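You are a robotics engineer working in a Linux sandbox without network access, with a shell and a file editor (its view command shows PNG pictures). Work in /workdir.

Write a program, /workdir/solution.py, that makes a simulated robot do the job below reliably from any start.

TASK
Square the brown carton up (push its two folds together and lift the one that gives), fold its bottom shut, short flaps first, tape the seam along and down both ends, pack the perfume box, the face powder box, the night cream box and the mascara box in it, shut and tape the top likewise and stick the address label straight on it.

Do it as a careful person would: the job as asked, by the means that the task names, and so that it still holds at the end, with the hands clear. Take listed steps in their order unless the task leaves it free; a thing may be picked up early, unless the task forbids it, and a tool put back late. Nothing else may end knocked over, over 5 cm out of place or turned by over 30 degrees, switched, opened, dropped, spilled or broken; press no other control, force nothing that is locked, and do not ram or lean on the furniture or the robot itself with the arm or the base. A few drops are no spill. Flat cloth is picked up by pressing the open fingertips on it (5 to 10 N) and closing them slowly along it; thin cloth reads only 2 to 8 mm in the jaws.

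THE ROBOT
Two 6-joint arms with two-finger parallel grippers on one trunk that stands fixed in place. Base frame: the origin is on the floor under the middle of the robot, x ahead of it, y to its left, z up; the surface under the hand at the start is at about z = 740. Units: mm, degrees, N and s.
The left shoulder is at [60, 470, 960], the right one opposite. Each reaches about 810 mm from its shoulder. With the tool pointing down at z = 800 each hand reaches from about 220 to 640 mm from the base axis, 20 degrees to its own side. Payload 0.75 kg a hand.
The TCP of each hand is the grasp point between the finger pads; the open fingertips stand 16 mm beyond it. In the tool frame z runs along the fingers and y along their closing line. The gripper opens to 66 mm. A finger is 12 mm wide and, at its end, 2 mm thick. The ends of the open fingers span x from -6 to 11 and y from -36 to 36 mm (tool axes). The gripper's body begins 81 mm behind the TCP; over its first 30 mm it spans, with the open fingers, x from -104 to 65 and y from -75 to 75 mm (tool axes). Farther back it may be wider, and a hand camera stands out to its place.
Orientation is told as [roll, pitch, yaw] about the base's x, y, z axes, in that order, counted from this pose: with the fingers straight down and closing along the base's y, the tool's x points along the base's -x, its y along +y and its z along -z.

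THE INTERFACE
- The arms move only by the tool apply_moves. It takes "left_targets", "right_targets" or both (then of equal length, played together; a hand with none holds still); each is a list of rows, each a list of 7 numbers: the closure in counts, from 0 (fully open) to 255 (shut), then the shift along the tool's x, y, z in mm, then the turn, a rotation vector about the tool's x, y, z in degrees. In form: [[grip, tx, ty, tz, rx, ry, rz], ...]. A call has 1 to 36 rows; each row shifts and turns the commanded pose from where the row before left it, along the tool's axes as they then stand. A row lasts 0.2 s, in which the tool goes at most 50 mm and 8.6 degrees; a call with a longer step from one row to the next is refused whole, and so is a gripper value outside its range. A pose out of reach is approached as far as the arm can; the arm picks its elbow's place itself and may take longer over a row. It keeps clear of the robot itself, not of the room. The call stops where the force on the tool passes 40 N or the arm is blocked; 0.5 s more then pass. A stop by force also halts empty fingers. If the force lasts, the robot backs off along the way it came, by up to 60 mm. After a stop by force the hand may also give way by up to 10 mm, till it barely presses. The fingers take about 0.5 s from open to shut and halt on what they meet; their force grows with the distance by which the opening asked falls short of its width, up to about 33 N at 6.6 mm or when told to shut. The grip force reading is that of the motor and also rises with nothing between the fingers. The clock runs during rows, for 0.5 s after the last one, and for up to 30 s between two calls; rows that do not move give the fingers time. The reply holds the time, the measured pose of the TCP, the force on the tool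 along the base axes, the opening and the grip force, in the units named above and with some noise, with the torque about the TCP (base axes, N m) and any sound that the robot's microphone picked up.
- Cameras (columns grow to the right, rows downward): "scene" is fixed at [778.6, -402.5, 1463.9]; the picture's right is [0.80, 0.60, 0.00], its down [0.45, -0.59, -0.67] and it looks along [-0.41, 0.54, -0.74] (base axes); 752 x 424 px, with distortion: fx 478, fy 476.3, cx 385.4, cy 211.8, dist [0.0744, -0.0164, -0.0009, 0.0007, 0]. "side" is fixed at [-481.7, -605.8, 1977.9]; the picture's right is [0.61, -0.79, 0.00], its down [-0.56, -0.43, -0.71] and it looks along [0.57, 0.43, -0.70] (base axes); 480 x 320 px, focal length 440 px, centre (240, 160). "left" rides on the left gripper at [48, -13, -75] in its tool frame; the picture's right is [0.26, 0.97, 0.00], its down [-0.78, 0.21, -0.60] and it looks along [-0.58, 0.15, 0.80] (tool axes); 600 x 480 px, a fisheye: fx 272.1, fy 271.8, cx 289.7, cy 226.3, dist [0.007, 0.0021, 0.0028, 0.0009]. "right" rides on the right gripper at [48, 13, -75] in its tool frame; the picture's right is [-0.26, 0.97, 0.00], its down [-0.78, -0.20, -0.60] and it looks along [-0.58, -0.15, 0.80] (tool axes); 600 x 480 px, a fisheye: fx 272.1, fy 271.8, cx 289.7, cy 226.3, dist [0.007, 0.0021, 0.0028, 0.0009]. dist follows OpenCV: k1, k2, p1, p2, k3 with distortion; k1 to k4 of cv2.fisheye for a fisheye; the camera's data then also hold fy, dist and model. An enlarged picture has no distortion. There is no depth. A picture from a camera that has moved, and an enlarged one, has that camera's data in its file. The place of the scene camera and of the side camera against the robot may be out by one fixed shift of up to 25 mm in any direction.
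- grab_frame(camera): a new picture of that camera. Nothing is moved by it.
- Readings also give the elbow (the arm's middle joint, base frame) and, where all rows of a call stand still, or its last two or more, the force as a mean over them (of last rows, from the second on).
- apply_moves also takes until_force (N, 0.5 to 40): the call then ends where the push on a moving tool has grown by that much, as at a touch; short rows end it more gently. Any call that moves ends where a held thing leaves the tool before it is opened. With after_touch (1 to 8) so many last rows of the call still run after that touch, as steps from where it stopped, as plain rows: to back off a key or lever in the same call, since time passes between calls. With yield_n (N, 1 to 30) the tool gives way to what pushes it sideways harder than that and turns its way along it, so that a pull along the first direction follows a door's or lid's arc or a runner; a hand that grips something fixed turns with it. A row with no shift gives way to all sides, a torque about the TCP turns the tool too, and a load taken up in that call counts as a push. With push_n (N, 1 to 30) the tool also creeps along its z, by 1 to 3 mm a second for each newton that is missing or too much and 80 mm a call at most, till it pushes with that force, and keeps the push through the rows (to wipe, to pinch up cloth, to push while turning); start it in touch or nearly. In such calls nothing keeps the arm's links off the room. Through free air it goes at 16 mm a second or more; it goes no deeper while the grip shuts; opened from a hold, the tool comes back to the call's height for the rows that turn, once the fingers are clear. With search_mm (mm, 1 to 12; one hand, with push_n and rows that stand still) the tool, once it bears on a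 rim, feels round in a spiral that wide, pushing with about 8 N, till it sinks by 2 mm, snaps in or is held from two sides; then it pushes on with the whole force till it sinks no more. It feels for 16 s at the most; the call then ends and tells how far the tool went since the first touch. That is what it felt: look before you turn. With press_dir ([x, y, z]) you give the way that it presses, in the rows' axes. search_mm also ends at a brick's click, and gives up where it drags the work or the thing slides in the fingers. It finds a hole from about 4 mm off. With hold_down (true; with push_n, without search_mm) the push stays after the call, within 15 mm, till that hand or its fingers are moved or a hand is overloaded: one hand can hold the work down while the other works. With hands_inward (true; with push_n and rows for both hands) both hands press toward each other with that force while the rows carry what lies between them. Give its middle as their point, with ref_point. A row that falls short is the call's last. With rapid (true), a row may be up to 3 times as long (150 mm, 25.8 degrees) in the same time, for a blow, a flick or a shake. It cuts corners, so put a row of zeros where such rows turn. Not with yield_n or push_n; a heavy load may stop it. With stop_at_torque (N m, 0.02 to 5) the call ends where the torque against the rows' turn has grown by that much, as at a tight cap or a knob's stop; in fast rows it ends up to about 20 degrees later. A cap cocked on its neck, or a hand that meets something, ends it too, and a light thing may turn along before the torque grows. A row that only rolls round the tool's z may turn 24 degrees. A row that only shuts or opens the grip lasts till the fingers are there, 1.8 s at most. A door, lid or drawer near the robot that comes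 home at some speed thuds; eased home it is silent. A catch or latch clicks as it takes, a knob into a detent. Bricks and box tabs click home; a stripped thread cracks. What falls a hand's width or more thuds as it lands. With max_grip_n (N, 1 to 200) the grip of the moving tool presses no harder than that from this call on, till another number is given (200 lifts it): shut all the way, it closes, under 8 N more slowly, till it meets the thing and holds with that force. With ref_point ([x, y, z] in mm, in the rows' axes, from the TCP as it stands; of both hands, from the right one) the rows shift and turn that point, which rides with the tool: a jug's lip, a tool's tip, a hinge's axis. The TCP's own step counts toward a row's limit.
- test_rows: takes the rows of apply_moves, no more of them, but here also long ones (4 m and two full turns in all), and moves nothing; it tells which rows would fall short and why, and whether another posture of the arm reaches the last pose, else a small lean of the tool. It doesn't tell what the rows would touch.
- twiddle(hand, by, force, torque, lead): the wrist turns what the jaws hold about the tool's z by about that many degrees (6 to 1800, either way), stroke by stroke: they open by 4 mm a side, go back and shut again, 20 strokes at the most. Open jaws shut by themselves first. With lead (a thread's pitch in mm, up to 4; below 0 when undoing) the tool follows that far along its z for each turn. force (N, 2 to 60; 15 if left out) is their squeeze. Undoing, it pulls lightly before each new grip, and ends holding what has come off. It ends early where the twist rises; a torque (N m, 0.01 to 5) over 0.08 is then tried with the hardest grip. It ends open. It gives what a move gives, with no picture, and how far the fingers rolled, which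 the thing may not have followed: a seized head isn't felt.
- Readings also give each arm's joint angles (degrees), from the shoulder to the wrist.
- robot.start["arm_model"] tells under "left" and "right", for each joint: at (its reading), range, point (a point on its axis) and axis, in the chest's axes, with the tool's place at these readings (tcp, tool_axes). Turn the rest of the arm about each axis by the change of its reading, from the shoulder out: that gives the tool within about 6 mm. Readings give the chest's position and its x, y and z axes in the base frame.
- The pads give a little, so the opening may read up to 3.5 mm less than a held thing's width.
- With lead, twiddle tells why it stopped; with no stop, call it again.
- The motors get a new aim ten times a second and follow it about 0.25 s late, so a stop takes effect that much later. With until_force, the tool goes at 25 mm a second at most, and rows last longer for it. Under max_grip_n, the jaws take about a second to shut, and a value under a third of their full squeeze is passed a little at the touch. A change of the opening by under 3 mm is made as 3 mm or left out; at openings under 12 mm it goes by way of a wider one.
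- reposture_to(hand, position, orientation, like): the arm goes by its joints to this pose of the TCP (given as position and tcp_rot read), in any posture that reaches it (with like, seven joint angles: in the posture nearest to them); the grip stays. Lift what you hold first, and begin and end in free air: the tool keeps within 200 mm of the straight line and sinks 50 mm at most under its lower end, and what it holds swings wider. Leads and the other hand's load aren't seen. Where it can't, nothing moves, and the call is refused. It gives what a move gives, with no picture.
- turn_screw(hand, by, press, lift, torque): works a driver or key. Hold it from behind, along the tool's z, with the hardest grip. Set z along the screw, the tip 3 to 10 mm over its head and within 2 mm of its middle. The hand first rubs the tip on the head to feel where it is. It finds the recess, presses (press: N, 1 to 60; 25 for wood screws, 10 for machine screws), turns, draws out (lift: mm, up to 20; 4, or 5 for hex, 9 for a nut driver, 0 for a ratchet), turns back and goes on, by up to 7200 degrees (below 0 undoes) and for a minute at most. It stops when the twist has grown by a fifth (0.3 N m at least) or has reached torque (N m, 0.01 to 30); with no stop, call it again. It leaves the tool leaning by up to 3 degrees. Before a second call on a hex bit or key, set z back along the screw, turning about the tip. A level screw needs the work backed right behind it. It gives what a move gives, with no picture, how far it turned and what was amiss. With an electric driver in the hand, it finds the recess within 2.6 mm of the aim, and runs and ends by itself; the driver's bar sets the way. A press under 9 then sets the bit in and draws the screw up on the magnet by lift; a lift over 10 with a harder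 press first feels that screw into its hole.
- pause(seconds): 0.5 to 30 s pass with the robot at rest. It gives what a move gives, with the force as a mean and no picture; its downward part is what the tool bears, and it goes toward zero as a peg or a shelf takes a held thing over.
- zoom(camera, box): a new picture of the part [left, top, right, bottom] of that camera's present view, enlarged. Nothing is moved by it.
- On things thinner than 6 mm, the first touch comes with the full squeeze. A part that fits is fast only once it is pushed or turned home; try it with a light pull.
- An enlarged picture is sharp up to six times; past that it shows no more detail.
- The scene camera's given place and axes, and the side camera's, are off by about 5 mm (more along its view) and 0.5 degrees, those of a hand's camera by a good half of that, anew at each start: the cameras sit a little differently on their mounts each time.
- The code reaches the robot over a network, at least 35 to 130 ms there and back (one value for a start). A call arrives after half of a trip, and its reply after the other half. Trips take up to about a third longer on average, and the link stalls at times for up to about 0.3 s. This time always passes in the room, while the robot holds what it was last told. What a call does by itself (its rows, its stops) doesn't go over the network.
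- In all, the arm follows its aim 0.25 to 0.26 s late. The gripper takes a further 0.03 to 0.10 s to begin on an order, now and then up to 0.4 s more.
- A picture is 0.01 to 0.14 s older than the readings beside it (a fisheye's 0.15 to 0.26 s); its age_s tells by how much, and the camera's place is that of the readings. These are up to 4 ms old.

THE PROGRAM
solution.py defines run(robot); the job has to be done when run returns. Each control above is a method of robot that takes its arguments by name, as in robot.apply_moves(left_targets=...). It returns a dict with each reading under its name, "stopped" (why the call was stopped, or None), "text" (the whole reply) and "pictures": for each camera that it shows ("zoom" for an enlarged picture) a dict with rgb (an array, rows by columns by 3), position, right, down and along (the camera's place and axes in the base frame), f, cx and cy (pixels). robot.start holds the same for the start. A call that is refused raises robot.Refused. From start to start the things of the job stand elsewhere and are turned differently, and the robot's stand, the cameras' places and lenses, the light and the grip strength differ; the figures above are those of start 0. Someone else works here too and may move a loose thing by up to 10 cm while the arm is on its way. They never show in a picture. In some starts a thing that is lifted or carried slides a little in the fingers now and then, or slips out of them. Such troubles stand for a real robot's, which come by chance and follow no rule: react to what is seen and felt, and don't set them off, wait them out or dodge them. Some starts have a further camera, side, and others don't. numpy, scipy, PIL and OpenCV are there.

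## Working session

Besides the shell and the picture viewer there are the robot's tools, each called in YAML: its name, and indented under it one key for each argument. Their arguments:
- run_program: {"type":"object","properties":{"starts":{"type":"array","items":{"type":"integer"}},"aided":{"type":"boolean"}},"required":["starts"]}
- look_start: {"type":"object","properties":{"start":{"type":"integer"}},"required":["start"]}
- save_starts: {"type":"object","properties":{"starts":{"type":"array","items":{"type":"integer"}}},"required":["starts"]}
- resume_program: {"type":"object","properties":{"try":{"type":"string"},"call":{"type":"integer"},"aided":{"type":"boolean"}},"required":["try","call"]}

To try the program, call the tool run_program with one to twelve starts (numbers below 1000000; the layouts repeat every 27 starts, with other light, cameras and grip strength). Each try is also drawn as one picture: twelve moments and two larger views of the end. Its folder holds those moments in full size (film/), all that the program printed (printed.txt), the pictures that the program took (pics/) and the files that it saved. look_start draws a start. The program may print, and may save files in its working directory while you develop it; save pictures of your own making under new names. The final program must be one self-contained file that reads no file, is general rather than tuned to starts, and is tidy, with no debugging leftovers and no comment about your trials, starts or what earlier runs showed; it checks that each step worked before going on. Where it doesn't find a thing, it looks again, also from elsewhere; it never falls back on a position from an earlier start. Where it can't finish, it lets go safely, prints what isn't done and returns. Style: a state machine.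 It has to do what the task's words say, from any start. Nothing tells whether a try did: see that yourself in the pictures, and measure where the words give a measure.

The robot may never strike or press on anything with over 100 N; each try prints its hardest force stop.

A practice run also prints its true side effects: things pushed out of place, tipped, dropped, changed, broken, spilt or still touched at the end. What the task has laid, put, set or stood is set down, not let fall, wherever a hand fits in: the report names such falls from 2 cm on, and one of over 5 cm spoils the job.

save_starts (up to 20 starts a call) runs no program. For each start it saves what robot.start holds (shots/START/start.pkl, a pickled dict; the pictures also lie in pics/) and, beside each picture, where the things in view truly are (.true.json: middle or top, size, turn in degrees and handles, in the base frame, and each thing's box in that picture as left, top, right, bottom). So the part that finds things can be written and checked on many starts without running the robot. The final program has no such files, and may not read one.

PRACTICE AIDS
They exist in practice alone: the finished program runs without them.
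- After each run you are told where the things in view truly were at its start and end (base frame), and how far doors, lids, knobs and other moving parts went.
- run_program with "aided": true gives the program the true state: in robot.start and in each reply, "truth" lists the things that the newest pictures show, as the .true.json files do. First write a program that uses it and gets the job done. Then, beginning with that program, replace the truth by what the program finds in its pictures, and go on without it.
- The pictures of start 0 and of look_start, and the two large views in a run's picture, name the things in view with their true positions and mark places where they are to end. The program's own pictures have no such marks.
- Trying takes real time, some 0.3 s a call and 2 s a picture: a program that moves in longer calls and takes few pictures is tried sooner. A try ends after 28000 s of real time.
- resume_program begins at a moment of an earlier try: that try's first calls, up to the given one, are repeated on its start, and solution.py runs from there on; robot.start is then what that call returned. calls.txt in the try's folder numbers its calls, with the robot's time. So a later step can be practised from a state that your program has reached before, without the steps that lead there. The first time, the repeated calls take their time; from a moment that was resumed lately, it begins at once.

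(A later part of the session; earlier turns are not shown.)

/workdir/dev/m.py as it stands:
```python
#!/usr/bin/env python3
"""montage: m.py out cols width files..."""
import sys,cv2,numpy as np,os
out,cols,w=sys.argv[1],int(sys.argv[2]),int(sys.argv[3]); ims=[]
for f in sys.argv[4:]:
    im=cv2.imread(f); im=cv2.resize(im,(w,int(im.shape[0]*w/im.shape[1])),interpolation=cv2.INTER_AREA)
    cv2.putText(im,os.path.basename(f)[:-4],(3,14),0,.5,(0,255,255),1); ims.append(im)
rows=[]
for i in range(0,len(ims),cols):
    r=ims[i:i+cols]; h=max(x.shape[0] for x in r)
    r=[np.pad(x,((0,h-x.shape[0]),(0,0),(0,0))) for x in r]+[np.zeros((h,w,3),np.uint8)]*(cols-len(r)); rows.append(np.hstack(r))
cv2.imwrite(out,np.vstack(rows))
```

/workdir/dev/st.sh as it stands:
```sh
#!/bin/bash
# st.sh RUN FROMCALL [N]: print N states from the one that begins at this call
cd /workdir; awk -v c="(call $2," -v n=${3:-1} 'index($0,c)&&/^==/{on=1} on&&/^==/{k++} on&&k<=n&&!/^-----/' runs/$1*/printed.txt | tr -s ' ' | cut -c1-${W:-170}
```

```bash
cd /workdir; sed -n 1,400p dev/p_6job.py
```

```text
# ---------------------------------------------------------------- the job

TRIES = 4      # of one state
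BACK_TO = {"find_things": "survey", "square": "drag", "fold_long_flaps": "fold_short_flaps"}
"""Where the job is taken up again after a state has failed, if not at that state."""


class Job:
    """The state machine: each state does one step, checks it and names the next state."""

    def __init__(self, robot):
        self.rig = Rig(robot)
        self.left, self.right = self.rig.arms
        self.room = Room(self.rig)
        self.scout = Scout(self.rig, self.room)
        self.state = self.again = "survey"
        self.troubles, self.strokes = Counter(), 0
        self.holding = dict.fromkeys(self.rig.arms)
        self.to_do = ["square the carton up", "shut and tape its bottom", *["pack the " + name for name in PACKING],
                      "shut and tape its top", "stick the label straight on it"]

    def advance(self):
        state = self.state
        try:
            self.state = getattr(self, state)()
        except (Trouble, self.rig.robot.Refused) as why:
            print("%s: %s" % (state, why))
            self.troubles[state] += 1
            if state != "back_off":
                self.again = BACK_TO.get(state, state) if self.troubles[state] < TRIES else "give_up"
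            self.state = "back_off" if self.troubles["back_off"] + self.troubles["give_up"] < 2 * TRIES else "done"

    def tick(self, step):
        self.to_do = [other for other in self.to_do if other != step]
        self.troubles.clear()

    def back_off(self):
        """After a step that failed, get the hands free and off the work; they keep hold of the lid and the gun."""
        for arm in self.rig.arms:
            name = self.holding[arm]
            if name == "gun" and self.has_gun():
                self.rig.move(arm, arm.pose.shifted(max(TABLE + 330 - arm.pose.p[2], 0) * EZ), step=15)
            elif name != "lid":
                if name in BOXES:
                    self.note_box(name, lying((*arm.pose.p[:2], 0)))
                self.holding[arm], self.room.carried[arm], arm.load = None, np.zeros((0, 4)), NO_LOAD
                if arm.pose.p[2] < TABLE + 260:
                    if arm.grip > 200:
                        self.rig.set_grip({arm: opening(arm.width + 14)})
                    self.rig.move(arm, arm.pose.back(35), arm.pose.back(35).shifted(40 * EZ), step=15)
        return self.again

    def give_up(self):
        """Put the gun back, let go of the lid and get both hands clear."""
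        if self.holding[self.left] == "gun":
            self.put_gun_back()
        self.holding[self.right] = None
        self.back_off()
        return "finish"

    def finish(self):
        self.scout.park(*self.rig.arms)
        return "done"

    def take_up(self, arm, name, hand, height):
        """Lift the thing that the hand has gripped at this pose."""
        thing = self.room.blocks.pop(name)
        self.holding[arm] = name
        self.room.carried[arm] = placed(hand.inv(), thinned(balls_of(getattr(thing, "blocks", [thing])), 18))
        self.rig.move(arm, hand.shifted(height * EZ), step=15)

    def let_go(self, arm, width, *ways):
        self.rig.set_grip({arm: opening(width)})
        self.holding[arm], self.room.carried[arm] = None, np.zeros((0, 4))
        self.rig.move(arm, *ways, step=15)

    # ---- finding out where things are

    def survey(self):
        self.room.blocks.update(things=Block(Pose((700, 0, TABLE)), (1000, 3000, 200)),
                                poster=Block(Pose((880, 0, 900)), (400, 3000, 400)), wall=wall_beyond(620))
        round_carton, beside = self.scout.survey()
        self.flat, shares = calibrate(self.rig.arms, round_carton)
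        print("flat", self.flat, shares.min())  # DEV
        for arm in self.rig.arms:
            arm.q_goal = arm.q + arm.offset
            if sum(s.arm is arm and share > 0.6 for s, share in zip(round_carton, shares)) < 6:
                raise Trouble("the pictures of the flat carton do not agree")
        self.sights = round_carton + beside
        for s in self.sights:
            s.place()
        return "find_things"

    def find_things(self):
        sights, blocks = self.sights, self.room.blocks
        edge, end = table_ends(sights)
        area = vec(edge + 8, end - 1080), vec(520, 1070)

        def sure(name, found, least):
            print(name, found[0], round(found[1], 2))  # DEV
            if found[1] < least:
                raise Trouble("the %s is not to be seen" % name)
            return found[0]

        self.gun = lying(sure("tape gun", find_gun(sights, area), 0.3), GUN_Z)
        self.label = sure("label", find_label(sights, area), 0.25)
        known = {"carton": flat_carton(lying(self.flat)), "gun": gun_blocks(self.gun), "feeder": feeder_blocks(self.label)}
        self.boxes = {}
        for name in BOXES:
            self.boxes[name] = lying(sure(name, find_box(name, sights, sum(known.values(), []), area), 0.5))
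            known[name] = [box_block(name, place_of(self.boxes[name]))]
        del blocks["things"], blocks["poster"]
        blocks.update(clutter=Clutter(sights, sum(known.values(), []), edge, end), gun=Group(known["gun"]),
                      feeder=Group(known["feeder"]), wall=wall_beyond(end))
        self.plan = Plan(self.rig, self.room, edge, self.flat, self.gun)
        blocks.update({name: known[name][0] for name in BOXES}, carton=Group(known["carton"]))
        self.sights = []
        return "clear"

    def note_box(self, name, foot):
        self.boxes[name] = foot
        self.room.blocks[name] = box_block(name, place_of(foot), foot.p[2])

    def search_box(self, name):
        """Look for a box round where it was last seen, then all over the table."""
        blocks, last = self.room.blocks, self.boxes[name].p
        others = [box_block(n, place_of(self.boxes[n])) for n in self.boxes if n != name]
        others += blocks["gun"].blocks + blocks["feeder"].blocks
        blocks[name] = Block(Pose(last), (260, 260, 100))
        sights = []
        for targets in ([last], [(x, y, TABLE) for y in (-220, 50, 300, 500) for x in (400, 560)]):
            for target in targets:
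                arm = self.left if target[1] > 30 else self.right
                sights += self.scout.look_round([arm], target, ((10, 150), (35, 100), (35, -150)), 280)
            corner, extent = (last[:2] - 170, (340, 340)) if len(targets) == 1 else ((self.plan.edge, -400), (480, 1080))
            place, share = find_box(name, sights, others + blocks["carton"].blocks, (vec(corner), vec(extent)))
            print("   search", name, place, share)  # DEV
            if share > 0.5:
                return self.note_box(name, lying(place))
        raise Trouble("the %s is not to be seen" % name)

    def measure_carton(self, sights, shape, guess, spread):
        """Fit the carton's shape to the pictures, and keep clear of it from now on."""
        x, share, error = fit(sights, shape, guess, spread, "card", (16, 10, 6, 3))
        print("   carton", x, round(share, 2), error)  # DEV
        if share < 0.75:
            x, share, error = fit(sights, shape, search_carton(sights, shape, guess), spread, "card", (16, 10, 6, 3))
            print("   carton searched", x, round(share, 2), error)  # DEV
        if share < 0.6 or error[:3].max() > 3:
            raise Trouble("the carton is not as it should be")
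        self.room.blocks["carton"] = Group(shape(x))
        return x

    # ---- handling the boxes

    def take_box(self, arm, name, grips):
        """Pick a box up with the best of these grips; returns that one's number."""
        for _ in range(3):
            foot = self.boxes[name]
            rank = self.room.enter(arm, [head_on(foot @ grip, 90) for grip in grips], OPEN, (name, "table", "carton"))
            place, share, _ = fit_box(name, [self.scout.shot(arm)], place_of(foot), foot.p[2])
            print("   box", name, place - place_of(foot), round(share, 2))  # DEV
            if share > 0.45:
                break
            self.search_box(name)
        else:
            raise Trouble("the %s does not stay in sight" % name)
        self.note_box(name, lying(place, foot.p[2]))
        hand = self.boxes[name] @ grips[rank]
        self.rig.settle({arm: hand.back(38)})
        self.rig.move(arm, hand, step=10)
        self.rig.set_grip({arm: SHUT}, 12)
        self.check_held(arm, name)
        self.take_up(arm, name, hand, 50)
        return rank

    def check_held(self, arm, name):
        if not -6 < arm.width - BOXES[name][1][1] < 3:
            raise Trouble("the %s is not in the %s hand" % (name, arm.name))

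    def set_box(self, arm, name, foot, grip, height=45.0):
        """Set the held box down with its foot at this pose."""
        hand = foot @ grip
        self.room.enter(arm, [from_above(hand, height)], None)
        self.rig.settle({arm: hand.shifted(0.25 * height * EZ)}, 2.0)
        self.rig.move(arm, hand.shifted(-EZ), step=5)
        self.check_held(arm, name)
        self.let_go(arm, BOXES[name][1][1] + 14, hand.back(25), hand.back(25).shifted((height - 15) * EZ))
        self.note_box(name, foot)

    def relay_place(self, name, lean):
        """Where on the flat carton the right hand can set a box so that the left one reaches it."""
        feet = [Pose(lying(self.flat) @ vec(x, y, 11), rot(90 * EZ)) for x in (-70, 0, 70) for y in range(-125, 126, 25)]
        return max(feet, key=lambda foot: min(self.right.slack(foot @ box_grip(name, lean)),
                                              self.left.slack(foot @ box_grip(name, 30, 180))))

    def clear(self):
        """Take a box that is in the way, or out of the left hand's reach, toward a place where it can wait."""
        for name in sorted(BOXES, key=lambda n: -self.boxes[n].p[1]):
            foot = self.boxes[name]
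            if foot.p[2] == TABLE and min(self.plan.waiting_room(name, place_of(foot))) > 3:
                continue
            reach = max(self.left.slack(foot @ box_grip(name, 42, turn)) for turn in box_turns(name))
            arm = self.left if reach > 20 else self.right
            facing = bearing(arm, foot.p) - place_of(foot)[2]
            ways = list(product((0, 15, 30, 42), sorted(box_turns(name), key=lambda turn: abs(wrap(turn - facing)))))
            if arm is self.right:
                ways = [(lean, turn) for lean, turn in ways if arm.slack(self.relay_place(name, lean) @ box_grip(name, lean)) > 15]
            self.scout.park(self.right if arm is self.left else self.left)
            lean, _ = ways[self.take_box(arm, name, [box_grip(name, *way) for way in ways])]
            goal = lying(self.plan.waiting_place(name, lean)) if arm is self.left else self.relay_place(name, lean)
            self.set_box(arm, name, goal, box_grip(name, lean))
            return "clear"
        return "drag"

    # ---- squaring the carton up

    def drag(self):
        """Slide the flat carton to where there is room to square it."""
        sights = self.scout.look_round(self.rig.arms, (*self.flat[:2], TABLE), [(25, 110)], 320)
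        place = max((find_flat(s) for s in sights), key=lambda found: found[2])[0]
        self.flat = self.measure_carton(sights, lambda x: flat_carton(lying(x)), turn_to_slit(sights, place), (10, 10, 5))
        stops = self.plan.drag_stops(self.flat)
        self.strokes += 1
        if np.abs((stops[-1] - stops[0]) * (1, 1, 3)).max() < 3 + self.strokes:
            self.strokes = 0
            return "square"
        if self.strokes > 12:
            raise Trouble("the flat carton does not follow the fingers")
        goal = next((stop for stop in stops[1:] if np.abs((stop - self.flat) * (1, 1, 3)).max() > 18), stops[-1])
        self.stroke(self.flat, self.flat + (goal - self.flat) / (int(abs(goal[2] - self.flat[2]) / 60) + 1))
        return "drag"

    def stroke(self, start, end):
        """Press two fingertips on the flat carton and move it; a single one can only shift it."""
        rig, tracks = self.rig, {}
        offsets = {self.left: vec(-26, 97, 0), self.right: -100 * rot(bearing(self.right, (start + end) / 2) * EZ) @ EX}
        slack = {arm: min(map(arm.slack, dragging(arm, start, end, offsets[arm], 13))) for arm in rig.arms}
        if min(slack.values()) < 10:
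            offsets, end = {max(slack, key=slack.get): np.zeros(3)}, vec(*self.plan.square[:2], start[2])
        for arm, offset in offsets.items():
            options = [dragging(arm, start, end, offset, lean) for lean in (13, 3)]
            tracks[arm] = options[self.room.enter(arm, [from_above(t[0], 40) + t[1:] for t in options], SHUT)]
        rig.move_all({arm: [track[0].shifted(4 * EZ)] for arm, track in tracks.items()}, 12)
        rig.play({arm: track[:1] * 3 + track[1:] + track[-1:] for arm, track in tracks.items()},
                 pushes={arm: [(-newtons * EZ, TIP) for newtons in (2, 4, 5)]
                         + [(5 * (unit(b.p - a.p) - EZ), TIP) for a, b in zip(track, track[1:])]
                         for arm, track in tracks.items()})
        print("   stroke", start, end, *[(arm.pose.p - track[-1].p, arm.force) for arm, track in tracks.items()])  # DEV
        self.flat, self.room.blocks["carton"] = end, Group(flat_carton(lying(end)))
        rig.move_all({arm: [track[-1].shifted(d * EZ) for d in (4, 40)] for arm, track in tracks.items()}, 15)

    def square(self):
        """Push the carton's folds together and lift the right one, till its walls have been past square."""
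        rig, frame, left, right = self.rig, lying(self.flat), self.left, self.right
        tips = dict(zip(rig.arms, FOLD_TIPS))
        harder = 1.3 if self.troubles["square"] else 1.0

        def hands(key=SQUARING[0], **where):
            return {arm: frame @ pose for arm, pose in zip(rig.arms, squaring(key, **where))}

        def tips_at(axis):
            return vec([(frame.inv() @ arm.pose @ tips[arm])[axis] for arm in rig.arms])

        def press(keys, least=0.0, **where):
            forces = {left: [(0, -max(harder * key[1], least), -3) for key in keys],
                      right: [(0, harder * key[1], -key[2]) for key in keys]}
            rig.play({arm: [hands(key, **where)[arm] for key in keys] for arm in rig.arms},
                     pushes={arm: [(frame.R @ force, tips[arm]) for force in forces[arm]] for arm in rig.arms})

        slack, outside = (2, 0, *SQUARING[0][2:]), hands(folds=(177, -176))
        for arm, width in ((left, 0), (right, FOLD_JAWS)):
            self.room.enter(arm, [from_above(outside[arm]) + [hands(key)[arm] for key in SQUARING]], opening(width))
        rig.settle({arm: pose.shifted(14 * EZ) for arm, pose in outside.items()}, 1.5)
        rig.play({arm: sample(arm.goal, [pose] * 3, 4) for arm, pose in outside.items()},
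                 pushes={arm: (-6 * EZ, tips[arm]) for arm in rig.arms})
        where = dict(rests=tips_at(2), folds=tips_at(1)[1] + vec(342, 0))
        if np.any(where["rests"] > (8, 13)):
            raise Trouble("a finger has landed on the carton")
        for newtons in (3, 5, 7, 9, 11, 13):
            rig.move(left, hands(**where)[left], step=2, push=(frame.R @ (0, -newtons, -3), CORNER))
            if np.ptp(tips_at(1)) < 345:
                break
        press(stepped([slack, SQUARING[0]], 8), newtons + 1, **where)
        print("   met", newtons, where, tips_at(1), tips_at(2))  # DEV
        if np.ptp(tips_at(1)) < 330:
            raise Trouble("a finger has slipped off its fold")
        where["folds"] = tips_at(1)
        press(stepped(SQUARING[:3], 6) + SQUARING[2:3], **where)
        print("   16", np.hypot(np.ptp(tips_at(1)), np.ptp(tips_at(2))) - np.ptp(where["folds"]), tips_at(2))  # DEV
        press(stepped(SQUARING[2:4], 6) + SQUARING[3:4], **where)
        closer = np.ptp(where["folds"]) - np.hypot(np.ptp(tips_at(1)), np.ptp(tips_at(2)))
        print("   closer", closer, tips_at(2))  # DEV
        if not 5 < closer < 24:
            press(stepped([SQUARING[3], SQUARING[0], slack], 8), **where)
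            raise Trouble("the carton did not give")
        press(stepped(SQUARING[3:], 5) + SQUARING[-1:], **where)
        print("   top", tips_at(1), tips_at(2)); tell()  # DEV
        self.overbend(frame, where["folds"][0])
        return "stand_up"

    def overbend(self, frame, fold):
        """Let the left hand take the carton over from above and press it far past square, so that it springs back to it."""
        rig, left, right = self.rig, self.left, self.right

        def press(keys):
            rig.play({left: [frame @ overbending(key, fold) for key in keys]},
                     pushes={left: [(frame.R @ (0, along, -down), TIP) for _, along, down, _ in keys]})

        rig.move(left, *[frame @ pose for pose in round_the_top(fold)], step=15)
        press(stepped([(104, 0, 0, 25), (104, 0, 0, 0), OVERBENDING[0]], 4))
        tell("L on")  # DEV
        rig.move(right, right.goal.back(15), right.goal.back(60), step=10)
        tell("R off")  # DEV
        press(stepped(OVERBENDING[:4], 5))
        print("   over", frame.inv() @ left.pose @ vec(10, 0, 16)); tell()  # DEV
        press(stepped(OVERBENDING[3:], 5))
        self.room.blocks["carton"] = Group(flat_carton(frame, 86))

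    def stand_up(self):
        """Take the carton by its upper bottom flap and stand it on its top flaps."""
        rig, right = self.rig, self.right
        sights = self.scout.look_round(rig.arms, lying(self.flat) @ vec(0, 70, 70), [(30, 110), (50, 170, 30)], 320)
        x = self.measure_carton(sights, lambda x: carton_blocks(lying_middle(lying(x), x[3]), x[3], (x[4], 0, 0, 0)),
                                (*self.flat, 85, 0), (12, 12, 6, 15, 3))
        self.flat, shear = x[:3], x[3]
        if shear < 75:
            raise Trouble("the carton has not stayed square")
        middle, grip = lying_middle(lying(x), shear), held_wall(shear) @ lifting_grip(x[4])
        hand = middle @ grip
        before = hand.shifted(45 * middle.R[:, 2])
        self.room.enter(right, [from_above(before, 50) + [hand, hand.shifted(130 * EZ)]], opening(36), ("carton", "table", "deck"))
        rig.settle({right: before})
        rig.move(right, hand, step=10)
        rig.set_grip({right: SHUT})
        self.check_flap(right)
        self.take_up(right, "carton", hand, 130)
        tell('hanging')  # DEV
        self.carton = lying(self.plan.station, TABLE + ON_FLAPS)
        stood = self.carton @ grip
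        self.room.enter(right, [from_above(stood, 90)], None)
        self.check_flap(right)
        tell('hanging')  # DEV
        rig.move(right, stood, step=8)
        tell('stood')  # DEV
        self.let_go(right, 24, stood.shifted(50 * EZ))
        self.room.blocks["carton"] = Group(carton_blocks(self.carton))
        self.stance, self.shear, self.flaps = Pose(ON_FLAPS * EZ), shear, np.zeros(4)
        self.tick("square the carton up")
        return "crease_flaps"

    @staticmethod
    def check_flap(arm):
        print("   flap", arm.width)  # DEV
        if not 0.8 < arm.width < 7:
            raise Trouble("the flap is not in the %s hand" % arm.name)

    # ---- shutting the carton

    @property
    def turned(self):
        """Whether the carton has been turned over, so that its top flaps are the open ones."""
        return self.stance.p[2] < ON_FLAPS

    def see_carton(self, arms, views=((30, 110), (55, 170, 30)), spread=12):
        """Measure where the carton is, and how its flaps stand."""
        sights = self.scout.look_round(arms, self.carton @ (30 * EZ), views, 330)
        x = self.measure_carton(sights, lambda x: carton_blocks(lying(x) @ self.stance, x[3], x[4:], [90 * self.turned] * 4),
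                                (*place_of(self.carton @ self.stance.inv()), self.shear, *self.flaps), (10, 10, 5, 3, *[spread] * 4))
        self.carton, self.shear, self.flaps = lying(x) @ self.stance, x[3], x[4:]
        check_carton(self)  # DEV

    def press(self, rows):
        """Play rows of a pose and a push of the fingertips, both in the carton's frame."""
        self.rig.play({arm: [self.carton @ pose for pose, _ in steps] for arm, steps in rows.items()},
                      pushes={arm: [(self.carton.R @ force, TIP) for _, force in steps] for arm, steps in rows.items()})

    def enter(self, arm, poses, grip):
        """Go to the first of these poses of the carton's frame, so that the arm can follow them all."""
        self.room.enter(arm, [[self.carton @ pose for pose in poses]], grip)

    def move(self, arm, *poses, **options):
        self.rig.move(arm, *[self.carton @ pose for pose in poses], **options)

    def push_flap(self, arm, hand, which, keys):
        """Push a flap through keys of angle, distance and force, while the other hand's grip takes the sideways push."""
        holder = self.right if arm is self.left else self.left
        tips, forces = zip(*[(self.carton @ hand(angle, off), self.carton.R @ into_flap(which, angle, newtons))
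                             for angle, off, newtons in stepped(keys, 5)])
        self.rig.play({arm: list(tips), holder: [holder.goal]},
                      pushes={arm: [(force, TIP) for force in forces],
                              holder: [(force * (-1, -1, 0), holder.goal.inv() @ tip @ TIP) for tip, force in zip(tips, forces)]})

    def note_flaps(self, *angles):
        self.flaps = vec(angles)
        self.room.blocks["carton"] = Group(carton_blocks(self.carton, self.shear, angles, [90 * self.turned] * 4))

    def crease_flaps(self):
```

```bash
cd /workdir; sed -n 400,770p dev/p_6job.py
```

```text
    def crease_flaps(self):
        """Bend each short flap between the fingers; a push on them as they are would shear the carton flat."""
        rig, left = self.rig, self.left
        self.see_carton(rig.arms)
        for which in (NEAR, FAR):
            if self.flaps[which] > SPRUNG - 5:
                continue
            angles = np.r_[np.linspace(self.flaps[which], CREASED, 9), np.linspace(CREASED, SPRUNG, 4)]
            grips = [creasing(which, angle, self.shear) for angle in angles]
            self.enter(left, [grips[0].back(55), *grips, grips[-1].back(55)], opening(40))
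            self.move(left, grips[0], step=10)
            rig.set_grip({left: SHUT})
            self.check_flap(left)
            self.carton = lying(self.plan.station + (0, 0, (90 - self.shear) / 2), self.carton.p[2])
            self.move(left, grips[0], step=5, turn=2)
            self.press({left: [(grip, -2 * EZ) for grip in grips]})
            report(self, "creased")  # DEV
            self.let_go(left, 26, self.carton @ grips[-1].back(55))
            self.note_flaps(*np.where(np.arange(4) == which, SPRUNG, self.flaps))
        return "fold_short_flaps"

    def fold_short_flaps(self):
        """Fold both short flaps at once, then hold both down with the left hand."""
        rig, left, right = self.rig, self.left, self.right
        self.see_carton(rig.arms)
        self.carton, self.shear = self.carton @ Pose(R=rot((self.shear - 90) / 2 * EZ)), 90.0
        hands = {left: (FAR, on_far_flap, OPEN), right: (NEAR, on_near_flap, SHUT)}
        keys = {}
        for arm, (which, hand, grip) in hands.items():
            start = self.flaps[which]
            self.enter(arm, from_above(hand(start, 22), 45) + [hand(a) for a in (start, 50, 105)], grip)
            self.move(arm, hand(start, 22), step=15)
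            keys[arm] = [(start, 8, 0), (start, 0, 0), *[(max(a, start), 0, n) for a, n in FOLDING]]
        rig.settle({arm: self.carton @ hand(self.flaps[which], 8) for arm, (which, hand, _) in hands.items()}, 1.5)
        self.press({arm: [(hand(angle, off), into_flap(which, angle, newtons)) for angle, off, newtons in stepped(keys[arm], 4)]
                    for arm, (which, hand, _) in hands.items()})
        report(self, "short")  # DEV
        self.press({left: [(on_far_flap(92, 0, back), -vec(1, 0, down)) for back, down in stepped([(0, 1), (13, 2), (13, 4)], 5)]})
        report(self, "slid")  # DEV
        self.move(right, on_near_flap(92, 12), on_near_flap(92, 12).back(70), step=12)
        report(self, "R off")  # DEV
        self.note_flaps(self.flaps[RIGHT], 90, self.flaps[LEFT], 90)
        self.see_carton([right], spread=4)
        self.check_folded(NEAR, FAR)
        return "fold_long_flaps"

    def fold_long_flaps(self):
        """Fold the right flap far enough to keep the short ones down, then the left one, and hold both with the right hand."""
        rig, left, right = self.rig, self.left, self.right
        start, leans = self.flaps[RIGHT], (60, 55, 50, 45)
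        choices = [[flap_grip(RIGHT, angle, lean=lean) for angle in (start, 38, 65)] for lean in leans]
        rank = self.room.enter(right, [[self.carton @ pose for pose in [grips[0].back(65), *grips]] for grips in choices], opening(30))
        lean, grips = leans[rank], choices[rank]
        self.move(right, grips[0], step=10)
        rig.set_grip({right: SHUT})
        self.check_flap(right)
        self.move(right, *[flap_grip(RIGHT, angle, lean=lean) for angle in np.linspace(start, 38, 5)], turn=3)
        report(self, "right 38")  # DEV
        rig.move(left, left.goal.shifted(15 * EZ), left.goal.shifted(95 * EZ), step=12)
        start = self.flaps[LEFT]
        self.note_flaps(38, 88, start, 88)
        self.enter(left, from_above(on_left_flap(start, 22), 45) + [on_left_flap(a) for a in (start, 45, 90)], SHUT)
        self.move(left, on_left_flap(start, 22), step=15)
        self.push_flap(left, on_left_flap, LEFT, [(start, 22, 0), (start, 0, 0), *[(a, 0, n) for a, n in BENDING], (90, 0, 7)])
        report(self, "left 90")  # DEV
        self.move(right, *[flap_grip(RIGHT, angle, lean=lean) for angle in (52, 65, 52, 38)], turn=3)
        self.carton = self.carton.shifted((right.pose.p - right.goal.p) * (1, 1, 0))
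        self.let_go(right, 18, right.goal.back(70))
        report(self, "R out")  # DEV
        self.note_flaps(34, 90, 90, 90)
        self.enter(right, [straddling(22).back(30)] + [straddling(a) for a in (22, 45, 70, 90)], OPEN)
        self.move(right, straddling(22), step=12)
        keys = stepped([(22, 0), (45, 1), (70, 6), (90, 14), (90, 14)], 5)
        self.press({right: [(straddling(angle), -newtons * EZ) for angle, newtons in keys]})
        rig.move(left, left.goal.back(20), left.goal.back(70), step=15)
        report(self, "held")  # DEV
        self.note_flaps(90, 90, 90, 90)
        self.see_carton([left], ((30, 110), (55, 170, 30), (45, 60, -30)), 3)
        self.check_folded(RIGHT, LEFT)
        self.holding[right] = "lid"
        return "take_gun"

    def check_folded(self, *which):
        if self.flaps[list(which)].min() < 80:
            raise Trouble("the flaps are not down")

    # ---- taping

    def note_gun(self, pose):
        self.gun, self.room.blocks["gun"] = pose, Group(gun_blocks(pose))

    def take_gun(self):
        """Grip the tape gun as it lies, roll it upright and see how it sits in the fingers."""
        rig, left = self.rig, self.left
        for _ in range(3):
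            hands = [gun @ GUN_GRIP for gun in gun_rising(self.gun, self.plan.slide(self.gun)) + [gun_aloft(self.gun)]]
            self.room.enter(left, [from_above(hands[0], 110) + hands[1:]], opening(58), ("gun", "table", "clutter"))
            place, share, _ = fit_gun([self.scout.shot(left)], place_of(self.gun))
            print("   gun", place - place_of(self.gun), round(share, 2))  # DEV
            if share > 0.5:
                break
            self.search_gun()
        else:
            raise Trouble("the tape gun does not stay in sight")
        self.note_gun(lying(place, GUN_Z))
        hands = [gun @ GUN_GRIP for gun in gun_rising(self.gun, self.plan.slide(self.gun)) + [gun_aloft(self.gun)]]
        rig.settle({left: hands[0].shifted(52 * EZ)})
        rig.move(left, hands[0], step=10)
        rig.set_grip({left: SHUT})
        self.check_gun()
        self.take_up(left, "gun", hands[0], 0)
        rig.play({left: hands[1:13]})
        left.load = GUN_LOAD
        rig.move(left, *hands[13:], step=18, turn=5)
        self.slip = np.zeros(6)
        self.see_gun()
        return "tape"

    def search_gun(self):
        sights = self.scout.look_round([self.left], self.gun @ vec(90, 0, 0), ((10, 150), (30, 100), (25, -150)), 330)
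        place, share = find_gun(sights, (self.gun.p[:2] - 150, vec(450, 350)))
        if share < 0.3:
            raise Trouble("the tape gun is not to be seen")
        self.note_gun(lying(place, GUN_Z))

    def has_gun(self):
        return 17 < self.left.width < 34

    def check_gun(self):
        if not self.has_gun():
            raise Trouble("the tape gun is not in the hand")

    @property
    def gun_grip(self):
        """The hand's pose on the gun; making up for all of its cocking would pry the fingers open."""
        return slipped(np.r_[self.slip[:5], np.clip(self.slip[5], -4, 4)])

    def see_gun(self):
        """Measure how the gun sits in the fingers."""
        self.check_gun()
        sight, hand, best = self.scout.shot(self.left), self.left.pose, (0.5, self.slip)
        for turn, shift in product((0, -8, 8, -16, 16), (0, 4, -4)):
            x, share, _ = fit([sight], lambda x: gun_reds(hand @ slipped(x).inv()), self.slip * (1, 0, 1, 0, 1, 1) + (0, 0, shift, 0, turn, 0),
                              (3, 0.7, 3, 1.2, 6, 4), "reddish", (10, 6, 3, 2), 4.0, "not reddish")
            if share > best[0]:
                best = share, x
            if share > 0.82:
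                break
        self.slip = best[1]; self.share = best[0]

    def roll(self, *keys, step=5.0):
        """Take the gun's roller through these keys, keeping it on the seam; returns where it has got to."""
        left = self.left
        for *place, along, up in keys:
            self.move(left, gun_at(*place).shifted(self.steering * EY) @ self.gun_grip, step=step, turn=3,
                      push=(self.carton.R @ (along, 0, up), self.gun_grip.inv() @ ROLLER))
            self.see_gun()
            reached = self.carton.inv() @ left.pose @ slipped(self.slip).inv() @ ROLLER
            strayed = self.carton.R.T @ (left.pose @ self.gun_grip.inv() @ ROLLER - left.goal @ self.gun_grip.inv() @ ROLLER)
            self.steering = np.clip(0.4 * self.steering - 0.6 * strayed[1], -8, 8)
            gunrep(self, vec(*place, along, up).round())  # DEV
        return reached

    def tape(self):
        """Lay the tape up the near end, along the seam and down the far end, and cut it; it rips off the roll as it is laid."""
        rig, left, right = self.rig, self.left, self.right
        hands = [gun_at(*key) @ self.gun_grip for key in TAPING]
        self.enter(left, hands, None)
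        self.see_gun()
        self.steering = 0.0
        rig.heard.clear()
        self.move(left, gun_at(*TAPING[1]) @ self.gun_grip, step=12)
        rig.settle({left: left.goal}, 1.5)
        self.roll(*UP_THE_END)
        self.roll(*ONTO_THE_LID)
        if not rig.heard["rip"]:
            raise Trouble("the tape has not caught")
        rig.move(right, right.goal.shifted(15 * EZ), step=5)
        self.move(right, beside_seam().shifted(15 * EZ), beside_seam().shifted(10 * EZ), step=15)
        self.press({right: [(beside_seam().shifted(up * EZ), -newtons * EZ) for up, newtons in stepped([(10, 0), (0, 0), (0, 18)], 3)]})
        self.roll(*ALONG_THE_SEAM, step=7)
        self.roll(*OVER_THE_EDGE, step=4)
        for depth in range(18, 90, 7):
            if self.roll((ENDS, LID - depth, *OVER_THE_EDGE[-1][2:]), step=3)[2] < LID - LEG + 8:
                break
        self.roll(*CUTTING)
        print("   heard", rig.heard)  # DEV
        self.move(left, gun_at(ENDS + 40, LID + 60, 60) @ self.gun_grip, step=15)
        self.holding[right] = None
        rig.move(right, right.goal.shifted(20 * EZ), right.goal.shifted(20 * EZ).back(60), step=12)
        return "put_gun_back"

    def put_gun_back(self):
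        rig, left = self.rig, self.left
        self.see_gun()
        hands = [gun @ self.gun_grip for gun in gun_rising(self.gun, self.plan.slide(self.gun)) + [gun_aloft(self.gun)]][::-1]
        self.room.enter(left, [hands], None, ("table", "clutter"))
        rig.move(left, hands[1].shifted(10 * EZ), *hands[2:8], step=18, turn=5)
        left.load = NO_LOAD
        rig.play({left: hands[8:]})
        self.let_go(left, 50, hands[-1].shifted(80 * EZ))
        self.note_gun(self.gun)
        return "take_label" if self.turned else "tip_over"

    # ---- turning the carton over and packing it

    def tip_over(self):
        """Take the carton between both hands and lay it on its far end."""
        rig = self.rig
        self.see_carton(rig.arms, spread=3)
        self.check_folded(RIGHT, LEFT)
        self.tick("shut and tape its bottom")
        start = place_of(self.carton)
        frames = [lying(start + share * (self.plan.turning - start)) @ tipping(share) for share in np.linspace(0, 1, 33)]
        for arm in rig.arms:
            self.room.enter(arm, [[frames[0] @ tongs(arm, 30), *[frame @ tongs(arm) for frame in frames[::4]]]], OPEN)
        rig.settle({arm: frames[0] @ tongs(arm, 8) for arm in rig.arms}, 1.5)

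        def carry(steps):
            rig.play({arm: [frame @ tongs(arm, off) for frame, off, _ in steps] for arm in rig.arms},
                     pushes={arm: [(-arm.side * newtons * frame.R[:, 1], TIP) for frame, _, newtons in steps] for arm in rig.arms})

        carry([(frames[0], *key) for key in stepped([(8, 0), (0, 0), (0, 12)], 4)])
        print("   tongs", [frames[0].inv() @ arm.pose @ TIP for arm in rig.arms])  # DEV
        if abs(np.linalg.norm(self.left.pose @ TIP - self.right.pose @ TIP) - WIDTH - 2 * CARD) > 12:
            raise Trouble("the carton is not between the hands")
        carry([(frame, 0, 12) for frame in frames + frames[-1:]])
        print("   tongs", [frames[-1].inv() @ arm.pose @ TIP for arm in rig.arms])  # DEV
        carry([(frames[-1], *key) for key in stepped([(0, 12), (0, 0), (30, 0)], 4)])
        self.stance = righting(0)
        self.carton = lying(self.plan.turning) @ self.stance
        self.note_flaps(0, 0, 0, 0)
        return "set_upright"

    def set_upright(self):
        """Take the carton by a top flap and stand it on its bottom."""
        rig, left = self.rig, self.left
        self.see_carton(rig.arms, ((30, 110), (45, 170, 30)))
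        start, grip = place_of(self.carton @ self.stance.inv()), righting_grip(self.flaps[LEFT])
        hands = [lying(start + share * (self.plan.station - start)) @ righting(share) @ grip for share in np.linspace(0, 1, 33)]
        self.room.enter(left, [[hands[0].back(50), *hands[::4]]], opening(40))
        rig.move(left, hands[0], step=10)
        rig.set_grip({left: SHUT})
        self.check_flap(left)
        rig.play({left: hands})
        self.check_flap(left)
        self.stance = Pose(ON_BOTTOM * EZ)
        self.carton = lying(self.plan.station) @ self.stance
        self.move(left, grip, push=(-2 * EZ, TIP))
        report(self, "upright")  # DEV
        self.note_flaps(*self.flaps)
        self.spread_flaps()
        return "pack"

    def spread_flaps(self):
        """Bend both long flaps outward, to make room for the hand; the left hand has hold of the left one."""
        left, right, start = self.left, self.right, self.flaps[RIGHT]
        self.enter(right, from_above(spreading(start, 18), 55) + [spreading(angle) for angle in (start, WIDE, SPREAD)], SHUT)
        self.move(right, spreading(start, 18), step=12)
        self.push_flap(right, spreading, RIGHT, [(start, 18, 0), (start, 0, 0), *[(-a, 0, -n) for a, n in BENDING[:-1]], (SPREAD, 0, -3)])
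        report(self, "right out")  # DEV
        self.press({left: [(righting_grip(angle), -2 * EZ) for angle in np.linspace(self.flaps[LEFT], SPREAD - 10, 18)]})
        report(self, "left out")  # DEV
        easing = np.linspace(0, 1, 10)
        self.press({left: [(righting_grip(angle), 0 * EZ) for angle in SPREAD + easing * (WIDE - SPREAD)],
                    right: [(spreading(SPREAD + t * (WIDE - SPREAD), 12 * t), 0 * EZ) for t in easing]})
        self.move(right, spreading(WIDE, 12).shifted(50 * EZ), step=12)
        self.let_go(left, 30, self.carton @ righting_grip(WIDE).back(70))
        self.note_flaps(WIDE, 0, WIDE, 0)

    def pack(self):
        """Put the next box into the carton."""
        name = next((name for name in PACKING if name in self.boxes), None)
        if name is None:
            return "crease_flaps"
        along, z, lean, shift = PACKING[name]
        if len(self.boxes) == len(BOXES):
            self.see_carton(self.rig.arms)
        self.take_box(self.left, name, [box_grip(name, lean, turn, shift) for turn in box_turns(name)])
        self.set_box(self.left, name, self.carton @ Pose((along, 0, z)), box_grip(name, lean, 0, shift), 135 - z)
        del self.boxes[name], self.room.blocks[name]
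        self.tick("pack the " + name)
        return "pack"

    # ---- the label

    def see_label(self):
        """Measure where the label hangs off its feeder, which may have been moved."""
        middle = vec(*self.label[:2], LABEL_Z)
        sights = self.scout.look_round([self.right], middle, ((15, 150), (30, 100)), 230)
        place, share, _ = fit_label(sights, self.label)
        print("   label", place - self.label, round(share, 2))  # DEV
        if share < 0.4:
            sights += self.scout.look_round([self.right], middle, ((10, 150), (35, 100), (35, -150), (35, 40)), 300)
            place, share = find_label(sights, (middle[:2] - 170, vec(340, 340)))
        if share < 0.25:
            raise Trouble("the label is not to be seen")
        self.label = place
        self.room.blocks["feeder"] = Group(feeder_blocks(place))

    def take_label(self):
        """Pinch the edge of the label that stands off the feeder, and peel it up."""
        rig, right = self.rig, self.right
        self.see_carton(rig.arms, spread=3)
        self.check_folded(RIGHT, LEFT)
        self.tick("shut and tape its top")
        self.see_label()
        label = lying(self.label, LABEL_Z)
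        ways = [(lean, *way) for way in product((0, 20, -20), (1, -1)) for lean in (18, 26)
                if right.entries(dense([self.carton @ LABEL_PLACE @ hand for hand in labelling(*way)]))]
        paths = [[*head_on(label @ label_grip(*way), 50), label @ label_grip(*way, 45)] for way in ways]
        rank = self.room.enter(right, paths, opening(24), ("feeder",))
        self.label_way, (_, hand, lifted) = ways[rank][1:], paths[rank]
        rig.settle({right: hand.back(25)})
        rig.move(right, hand, step=6)
        rig.set_grip({right: SHUT})
        rig.move(right, hand.shifted(10 * EZ), step=3)
        rig.move(right, lifted, step=6)
        labelrep(self, "up")  # DEV
        return "stick_label"

    def stick_label(self):
        """Lay the label's far edge on the lid, press it on with the left hand and slide the right one out."""
        rig, left, right = self.rig, self.left, self.right
        high, over, down, out = labelling(*self.label_way)
        self.enter(right, [LABEL_PLACE @ hand for hand in (high, over, down, out)], None)
        rig.settle({right: self.carton @ LABEL_PLACE @ over})
        held = right.pose @ label_grip(0, *self.label_way).inv()
        sights = self.scout.look_round([left], held.p, ((20, 60), (25, 120)), 220)
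        x, share, _ = fit(sights, lambda x: [Block(held @ lying(x, 0), LABEL)], (0, 0, 0), (4, 4, 10), "white", (12, 6, 3), 3.0, "not white")
        print("   label in hand", x, round(share, 2)); labelrep(self, "over")  # DEV
        if share < 0.3:
            raise Trouble("the label is not in the hand")
        place = LABEL_PLACE @ lying(x, 0).inv()
        rig.settle({right: self.carton @ place @ over})
        self.move(right, place @ down, step=3)
        self.enter(left, [on_label(-10, height) for height in (60, 0)], opening(36))
        self.dab(-10)
        rig.set_grip({right: opening(6)})
        self.move(right, place @ out, step=4)
        for along in (2, 14):
            self.dab(along)
        self.move(left, on_label(along, 50), step=10)
        labelrep(self, "L off")  # DEV
        return "check_label"

    def dab(self, along):
        """Press the label on with both left fingertips."""
        left = self.left
        self.rig.move(left, left.goal.shifted(max(self.carton.p[2] + LID + 28 - left.goal.p[2], 0) * EZ), step=5)
        self.rig.settle({left: self.carton @ on_label(along, 12)}, 1.5)
        self.press({left: [(on_label(along, height), -newtons * EZ) for height, newtons in stepped([(12, 0), (0, 0), (0, 10)], 4)]})

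    def check_label(self):
        goal = self.carton @ LABEL_PLACE
        self.scout.park(self.right)
        sights = self.scout.look_round([self.left], goal.p, ((15, 60), (20, 130)), 220)
        place, share, _ = fit_label(sights, place_of(goal), goal.p[2], (14, 7, 3))
        print("   label on lid", place - place_of(goal), round(share, 2)); labelrep(self, "end")  # DEV
        if share < 0.6 or abs(place[2] - place_of(goal)[2]) > 5:
            raise Trouble("the label does not lie straight on the lid")
        self.tick("stick the label straight on it")
        return "finish"


def run(robot):
    job = Job(robot)
    while job.state != "done":
        job.advance()
    print("Not done: " + "; ".join(job.to_do) if job.to_do else "The carton is packed, taped and labelled.")
```

```bash
cd /workdir; ls runs | tail -12; ls runs/107_start22/pics | grep zoom | head -30; dev/st.sh 106_start4 527 30 2>&1 | cut -c1-220; cat dev/exp1.txt
```

```text
100_start6
101_start6
102_start6
103_start6
104_start6
105_start6
106_start1
106_start12
106_start18
106_start22
106_start4
107_start22
709_zoom.json
709_zoom.png
772_zoom.json
772_zoom.png
776_zoom.json
776_zoom.png
== fold_long_flaps (call 527, 960 s)
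 enter right 0 [ 77. 17. 102. -76. 42. 102.] [ 82. 53. 61. -82. 77. 45.] 41
 flap 2.4
 R right 38 moved [-6. 16. 5.] [-6. 0. -7.] bb=9 fb=-1 lb=95 lw=93 rb=53 l [-2. 2. 1.] F[ 2. -2. 1.] w66.0 r [-3. 11. 20.] F[-6. -3. 11.] w7.5
 enter left 0 [ 28. -12. 121. 39. 56. -77.] [ 35. 8. 116. 48. 41. -84.] 139
 R left 90 moved [-4. 13. 4.] [ -6. 1. -10.] bb=9 fb=1 lb=94 lw=93 rb=56 l [-2. 2. -2.] F[ 1. 2. 11.] w0.0 r [-2. 13. 19.] F[-4. -3. 8.] w7.3
 R R out moved [-42. -5. 14.] [-14. 2. -18.] bb=-6 fb=-1 lb=52 lw=90 rb=66 l [-6. 2. -7.] F[-3. 1. 4.] w0.0 r [ 9. -11. -5.] F[ 8. 6. -2.] w17.9
 enter right 0 [ 49. 45. 47. 35. 52. -50.] [ 54. 59. 34. 32. 49. -45.] 146
 R held moved [-43. 50. -3.] [-60. 8. -17.] bb=-44 fb=-2 lb=41 lw=84 rb=52 l [ 2. 4. -6.] F[-1. 4. -6.] w0.0 r [ 5. 1. 29.] F[ 1. 1. 25.] w66.0
 carton [367.4 134.6 9.6 87.3 90.2 90. 90. 90. ] 0.14 [4.3 1. 0.7 2.8 3. 3. 3. 3. ]
 carton searched [314.1 157.8 70. 87.9 89.9 90. 89.8 90. ] 0.12 [1.5 1.4 1.6 1.4 2.7 3. 3. 3. ]
fold_long_flaps: the carton is not as it should be
 T [307. 159. 829.] hd 1.3 up -0.19 bb=-18 bt=1 bw=100 fb=-4 ft=7 lb=38 lt=-9 lw=80 rb=52
== back_off (call 575, 1067 s)
 T [307. 152. 826.] hd 1.3 up -0.20 bb=-18 bt=1 bw=98 fb=-3 ft=6 lb=37 lt=-1 lw=82 rb=52
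== fold_short_flaps (call 579, 1070 s)
 carton [367.2 127. 15. 86.1 90.7 90. 90. 90. ] 0.06 [ 4.1 1.2 1.2 2.8 11.5 12. 12. 12. ]
 carton searched [316.6 148.4 73.4 90.1 90.6 90. 76.9 90. ] 0.16 [ 1. 1.4 0.9 1.2 11.1 12. 9.8 12. ]
fold_short_flaps: the carton is not as it should be
 T [306. 152. 828.] hd 1.5 up -0.19 bb=-18 bw=98 lb=37 rb=52
== end at back_off (call 597, 1107 s) ['shut and tape its bottom', 'pack the perfume box', 'pack the face powder box', 'pack the night cream box', 'pack the mascara box',
END='put_gun_back'
def looks(j):
    szoom(j.carton@vec(0,0,40),62)
def stroke(j,keys):
    L=j.left
    for s,y,z,F in keys:
        j.move(L,gun_at(s,z,60).shifted(y*EY)@j.gun_grip,step=4,turn=3,push=(j.carton.R@(2*(F>0),0,-F),j.gun_grip.inv()@ROLLER)); j.see_gun(); gunrep(j,vec(s,z,60,2,-F))
def after(j):
    global END
    if j.troubles.total()>0: END=j.state
    tell()
    if j.state=='tape': print('slip',j.slip,j.share)
    if j.state=='put_gun_back':
        looks(j); R=j.right; L=j.left; rig=j.rig
        print('SECOND PASS')
        j.move(R, beside_seam().shifted(15 * EZ), step=15)
        j.press({R: [(beside_seam().shifted(up * EZ), -n * EZ) for up, n in stepped([(10, 0), (0, 0), (0, 18)], 3)]})
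        j.enter(L,[gun_at(*k)@j.gun_grip for k in TAPING],None); j.see_gun(); j.steering=0
        j.move(L, gun_at(*TAPING[1]) @ j.gun_grip, step=12)
        j.roll(*UP_THE_END); j.roll(*ONTO_THE_LID)
        stroke(j,[(-60,0,TOP,6)]+[(s,(s+60)*.14,TOP,6) for s in range(-40,90,20)]); looks(j)
        stroke(j,[(85,20,TOP+80,0)]); looks(j)
```

```bash
cd /workdir; grep -n "^==" runs/106_start4/printed.txt | tail -12; awk '/== fold_short_flaps/{c++} c==1' runs/106_start4/printed.txt | head -24 | cut -c1-200; python3 dev/m.py v/a.png 3 520 runs/107_start22/pics/709_zoom.png runs/107_start22/pics/772_zoom.png runs/107_start22/pics/776_zoom.png
```

```text
86:== back_off (call 320, 576 s)
88:== drag (call 327, 582 s)
94:== drag (call 345, 624 s)
100:== drag (call 363, 666 s)
103:== square (call 376, 694 s)
116:== stand_up (call 403, 741 s)
126:== crease_flaps (call 440, 807 s)
136:== fold_short_flaps (call 478, 868 s)
147:== fold_long_flaps (call 527, 960 s)
160:== back_off (call 575, 1067 s)
162:== fold_short_flaps (call 579, 1070 s)
167:== end at back_off (call 597, 1107 s) ['shut and tape its bottom', 'pack the perfume box', 'pack the face powder box', 'pack the night cream box', 'pack the mascara box', 'shut and tape its top', 'stick the label straight on it']
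== fold_short_flaps (call 478, 868 s)
   carton [387.4 133.5  29.   85.2   1.4  14.4  -0.8   9.1] 0.88 [0.3 0.2 0.2 0.3 1.  0.7 0.8 0.7]
  true-seen [0.4 4.7 1.6] [-1.2  1.  -1.6] fb=0 lb=11 lw=84
   enter left 0 [ 34.  19.  73.   4.  81. 151.] [ 42.  19.  95.   3.  58. 157.] 183
   enter right 0 [ 82.  29.  71. -48.  57.  74.] [ 76.  44.  66. -53.  47.  79.] 77
  R short moved [-4.  3.  0.] [0. 0. 1.] bb=-2 fb=-2 lb=89 lw=87 rb=95 l [ 3. -0.  3.] F[ 0.  1. -0.] w66.0 r [ 2. -1. -3.] F[ 0. -0. -1.] w0.0
  R slid moved [-9.  3.  0.] [0. 0. 1.] bb=-2 fb=-2 lb=91 lw=87 rb=94 l [2. 1. 2.] F[ 4. -6.  3.] w66.0 r [ 2. -1. -3.] F[ 1. -1.  0.] w0.0
  R R off moved [-10.   3.   0.] [ 0. -0.  1.] bb=-2 fb=-2 lb=92 lw=87 rb=52 l [1. 1. 1.] F[ 2. -4.  2.] w66.0 r [-0.  2. -6.] F[ 4.  7. -2.] w0.0
   carton [379.4 131.8  28.3  86.8  -0.2  90.3  -1.6  90. ] 0.87 [0.5 0.3 0.3 0.4 0.7 4.  1.2 4. ]
  true-seen [-1.9  1.3  0.1] [ 0.4 -0.3 -0.2] bb=-1 bw=93 fb=-2 ft=0 lb=92 lt=-1 lw=87 rb=52 rw=87
  T  [377. 132. 856.] hd 28.1 up -1.00 bb=-1 bw=93 fb=-2 ft=0 lb=92 lt=-1 lw=87 rb=52 rw=87
== fold_long_flaps (call 527, 960 s)
   enter right 0 [ 77.  17. 102. -76.  42. 102.] [ 82.  53.  61. -82.  77.  45.] 41
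   flap 2.4
  R right 38 moved [-6. 16.  5.] [-6.  0. -7.] bb=9 fb=-1 lb=95 lw=93 rb=53 l [-2.  2.  1.] F[ 2. -2.  1.] w66.0 r [-3. 11. 20.] F[-6. -3. 11.] w7.5
   enter left 0 [ 28. -12. 121.  39.  56. -77.] [ 35.   8. 116.  48.  41. -84.] 139
  R left 90 moved [-4. 13.  4.] [ -6.   1. -10.] bb=9 fb=1 lb=94 lw=93 rb=56 l [-2.  2. -2.] F[ 1.  2. 11.] w0.0 r [-2. 13. 19.] F[-4. -3.  8.] w7.3
  R R out moved [-42.  -5.  14.] [-14.   2. -18.] bb=-6 fb=-1 lb=52 lw=90 rb=66 l [-6.  2. -7.] F[-3.  1.  4.] w0.0 r [  9. -11.  -5.] F[ 8.  6. -2.] w17.9
   enter right 0 [ 49.  45.  47.  35.  52. -50.] [ 54.  59.  34.  32.  49. -45.] 146
  R held moved [-43.  50.  -3.] [-60.   8. -17.] bb=-44 fb=-2 lb=41 lw=84 rb=52 l [ 2.  4. -6.] F[-1.  4. -6.] w0.0 r [ 5.  1. 29.] F[ 1.  1. 25.] w66.0
   carton [367.4 134.6   9.6  87.3  90.2  90.   90.   90. ] 0.14 [4.3 1.  0.7 2.8 3.  3.  3.  3. ]
   carton searched [314.1 157.8  70.   87.9  89.9  90.   89.8  90. ] 0.12 [1.5 1.4 1.6 1.4 2.7 3.  3.  3. ]
fold_long_flaps: the carton is not as it should be
  T  [307. 159. 829.] hd 1.3 up -0.19 bb=-18 bt=1 bw=100 fb=-4 ft=7 lb=38 lt=-9 lw=80 rb=52
```

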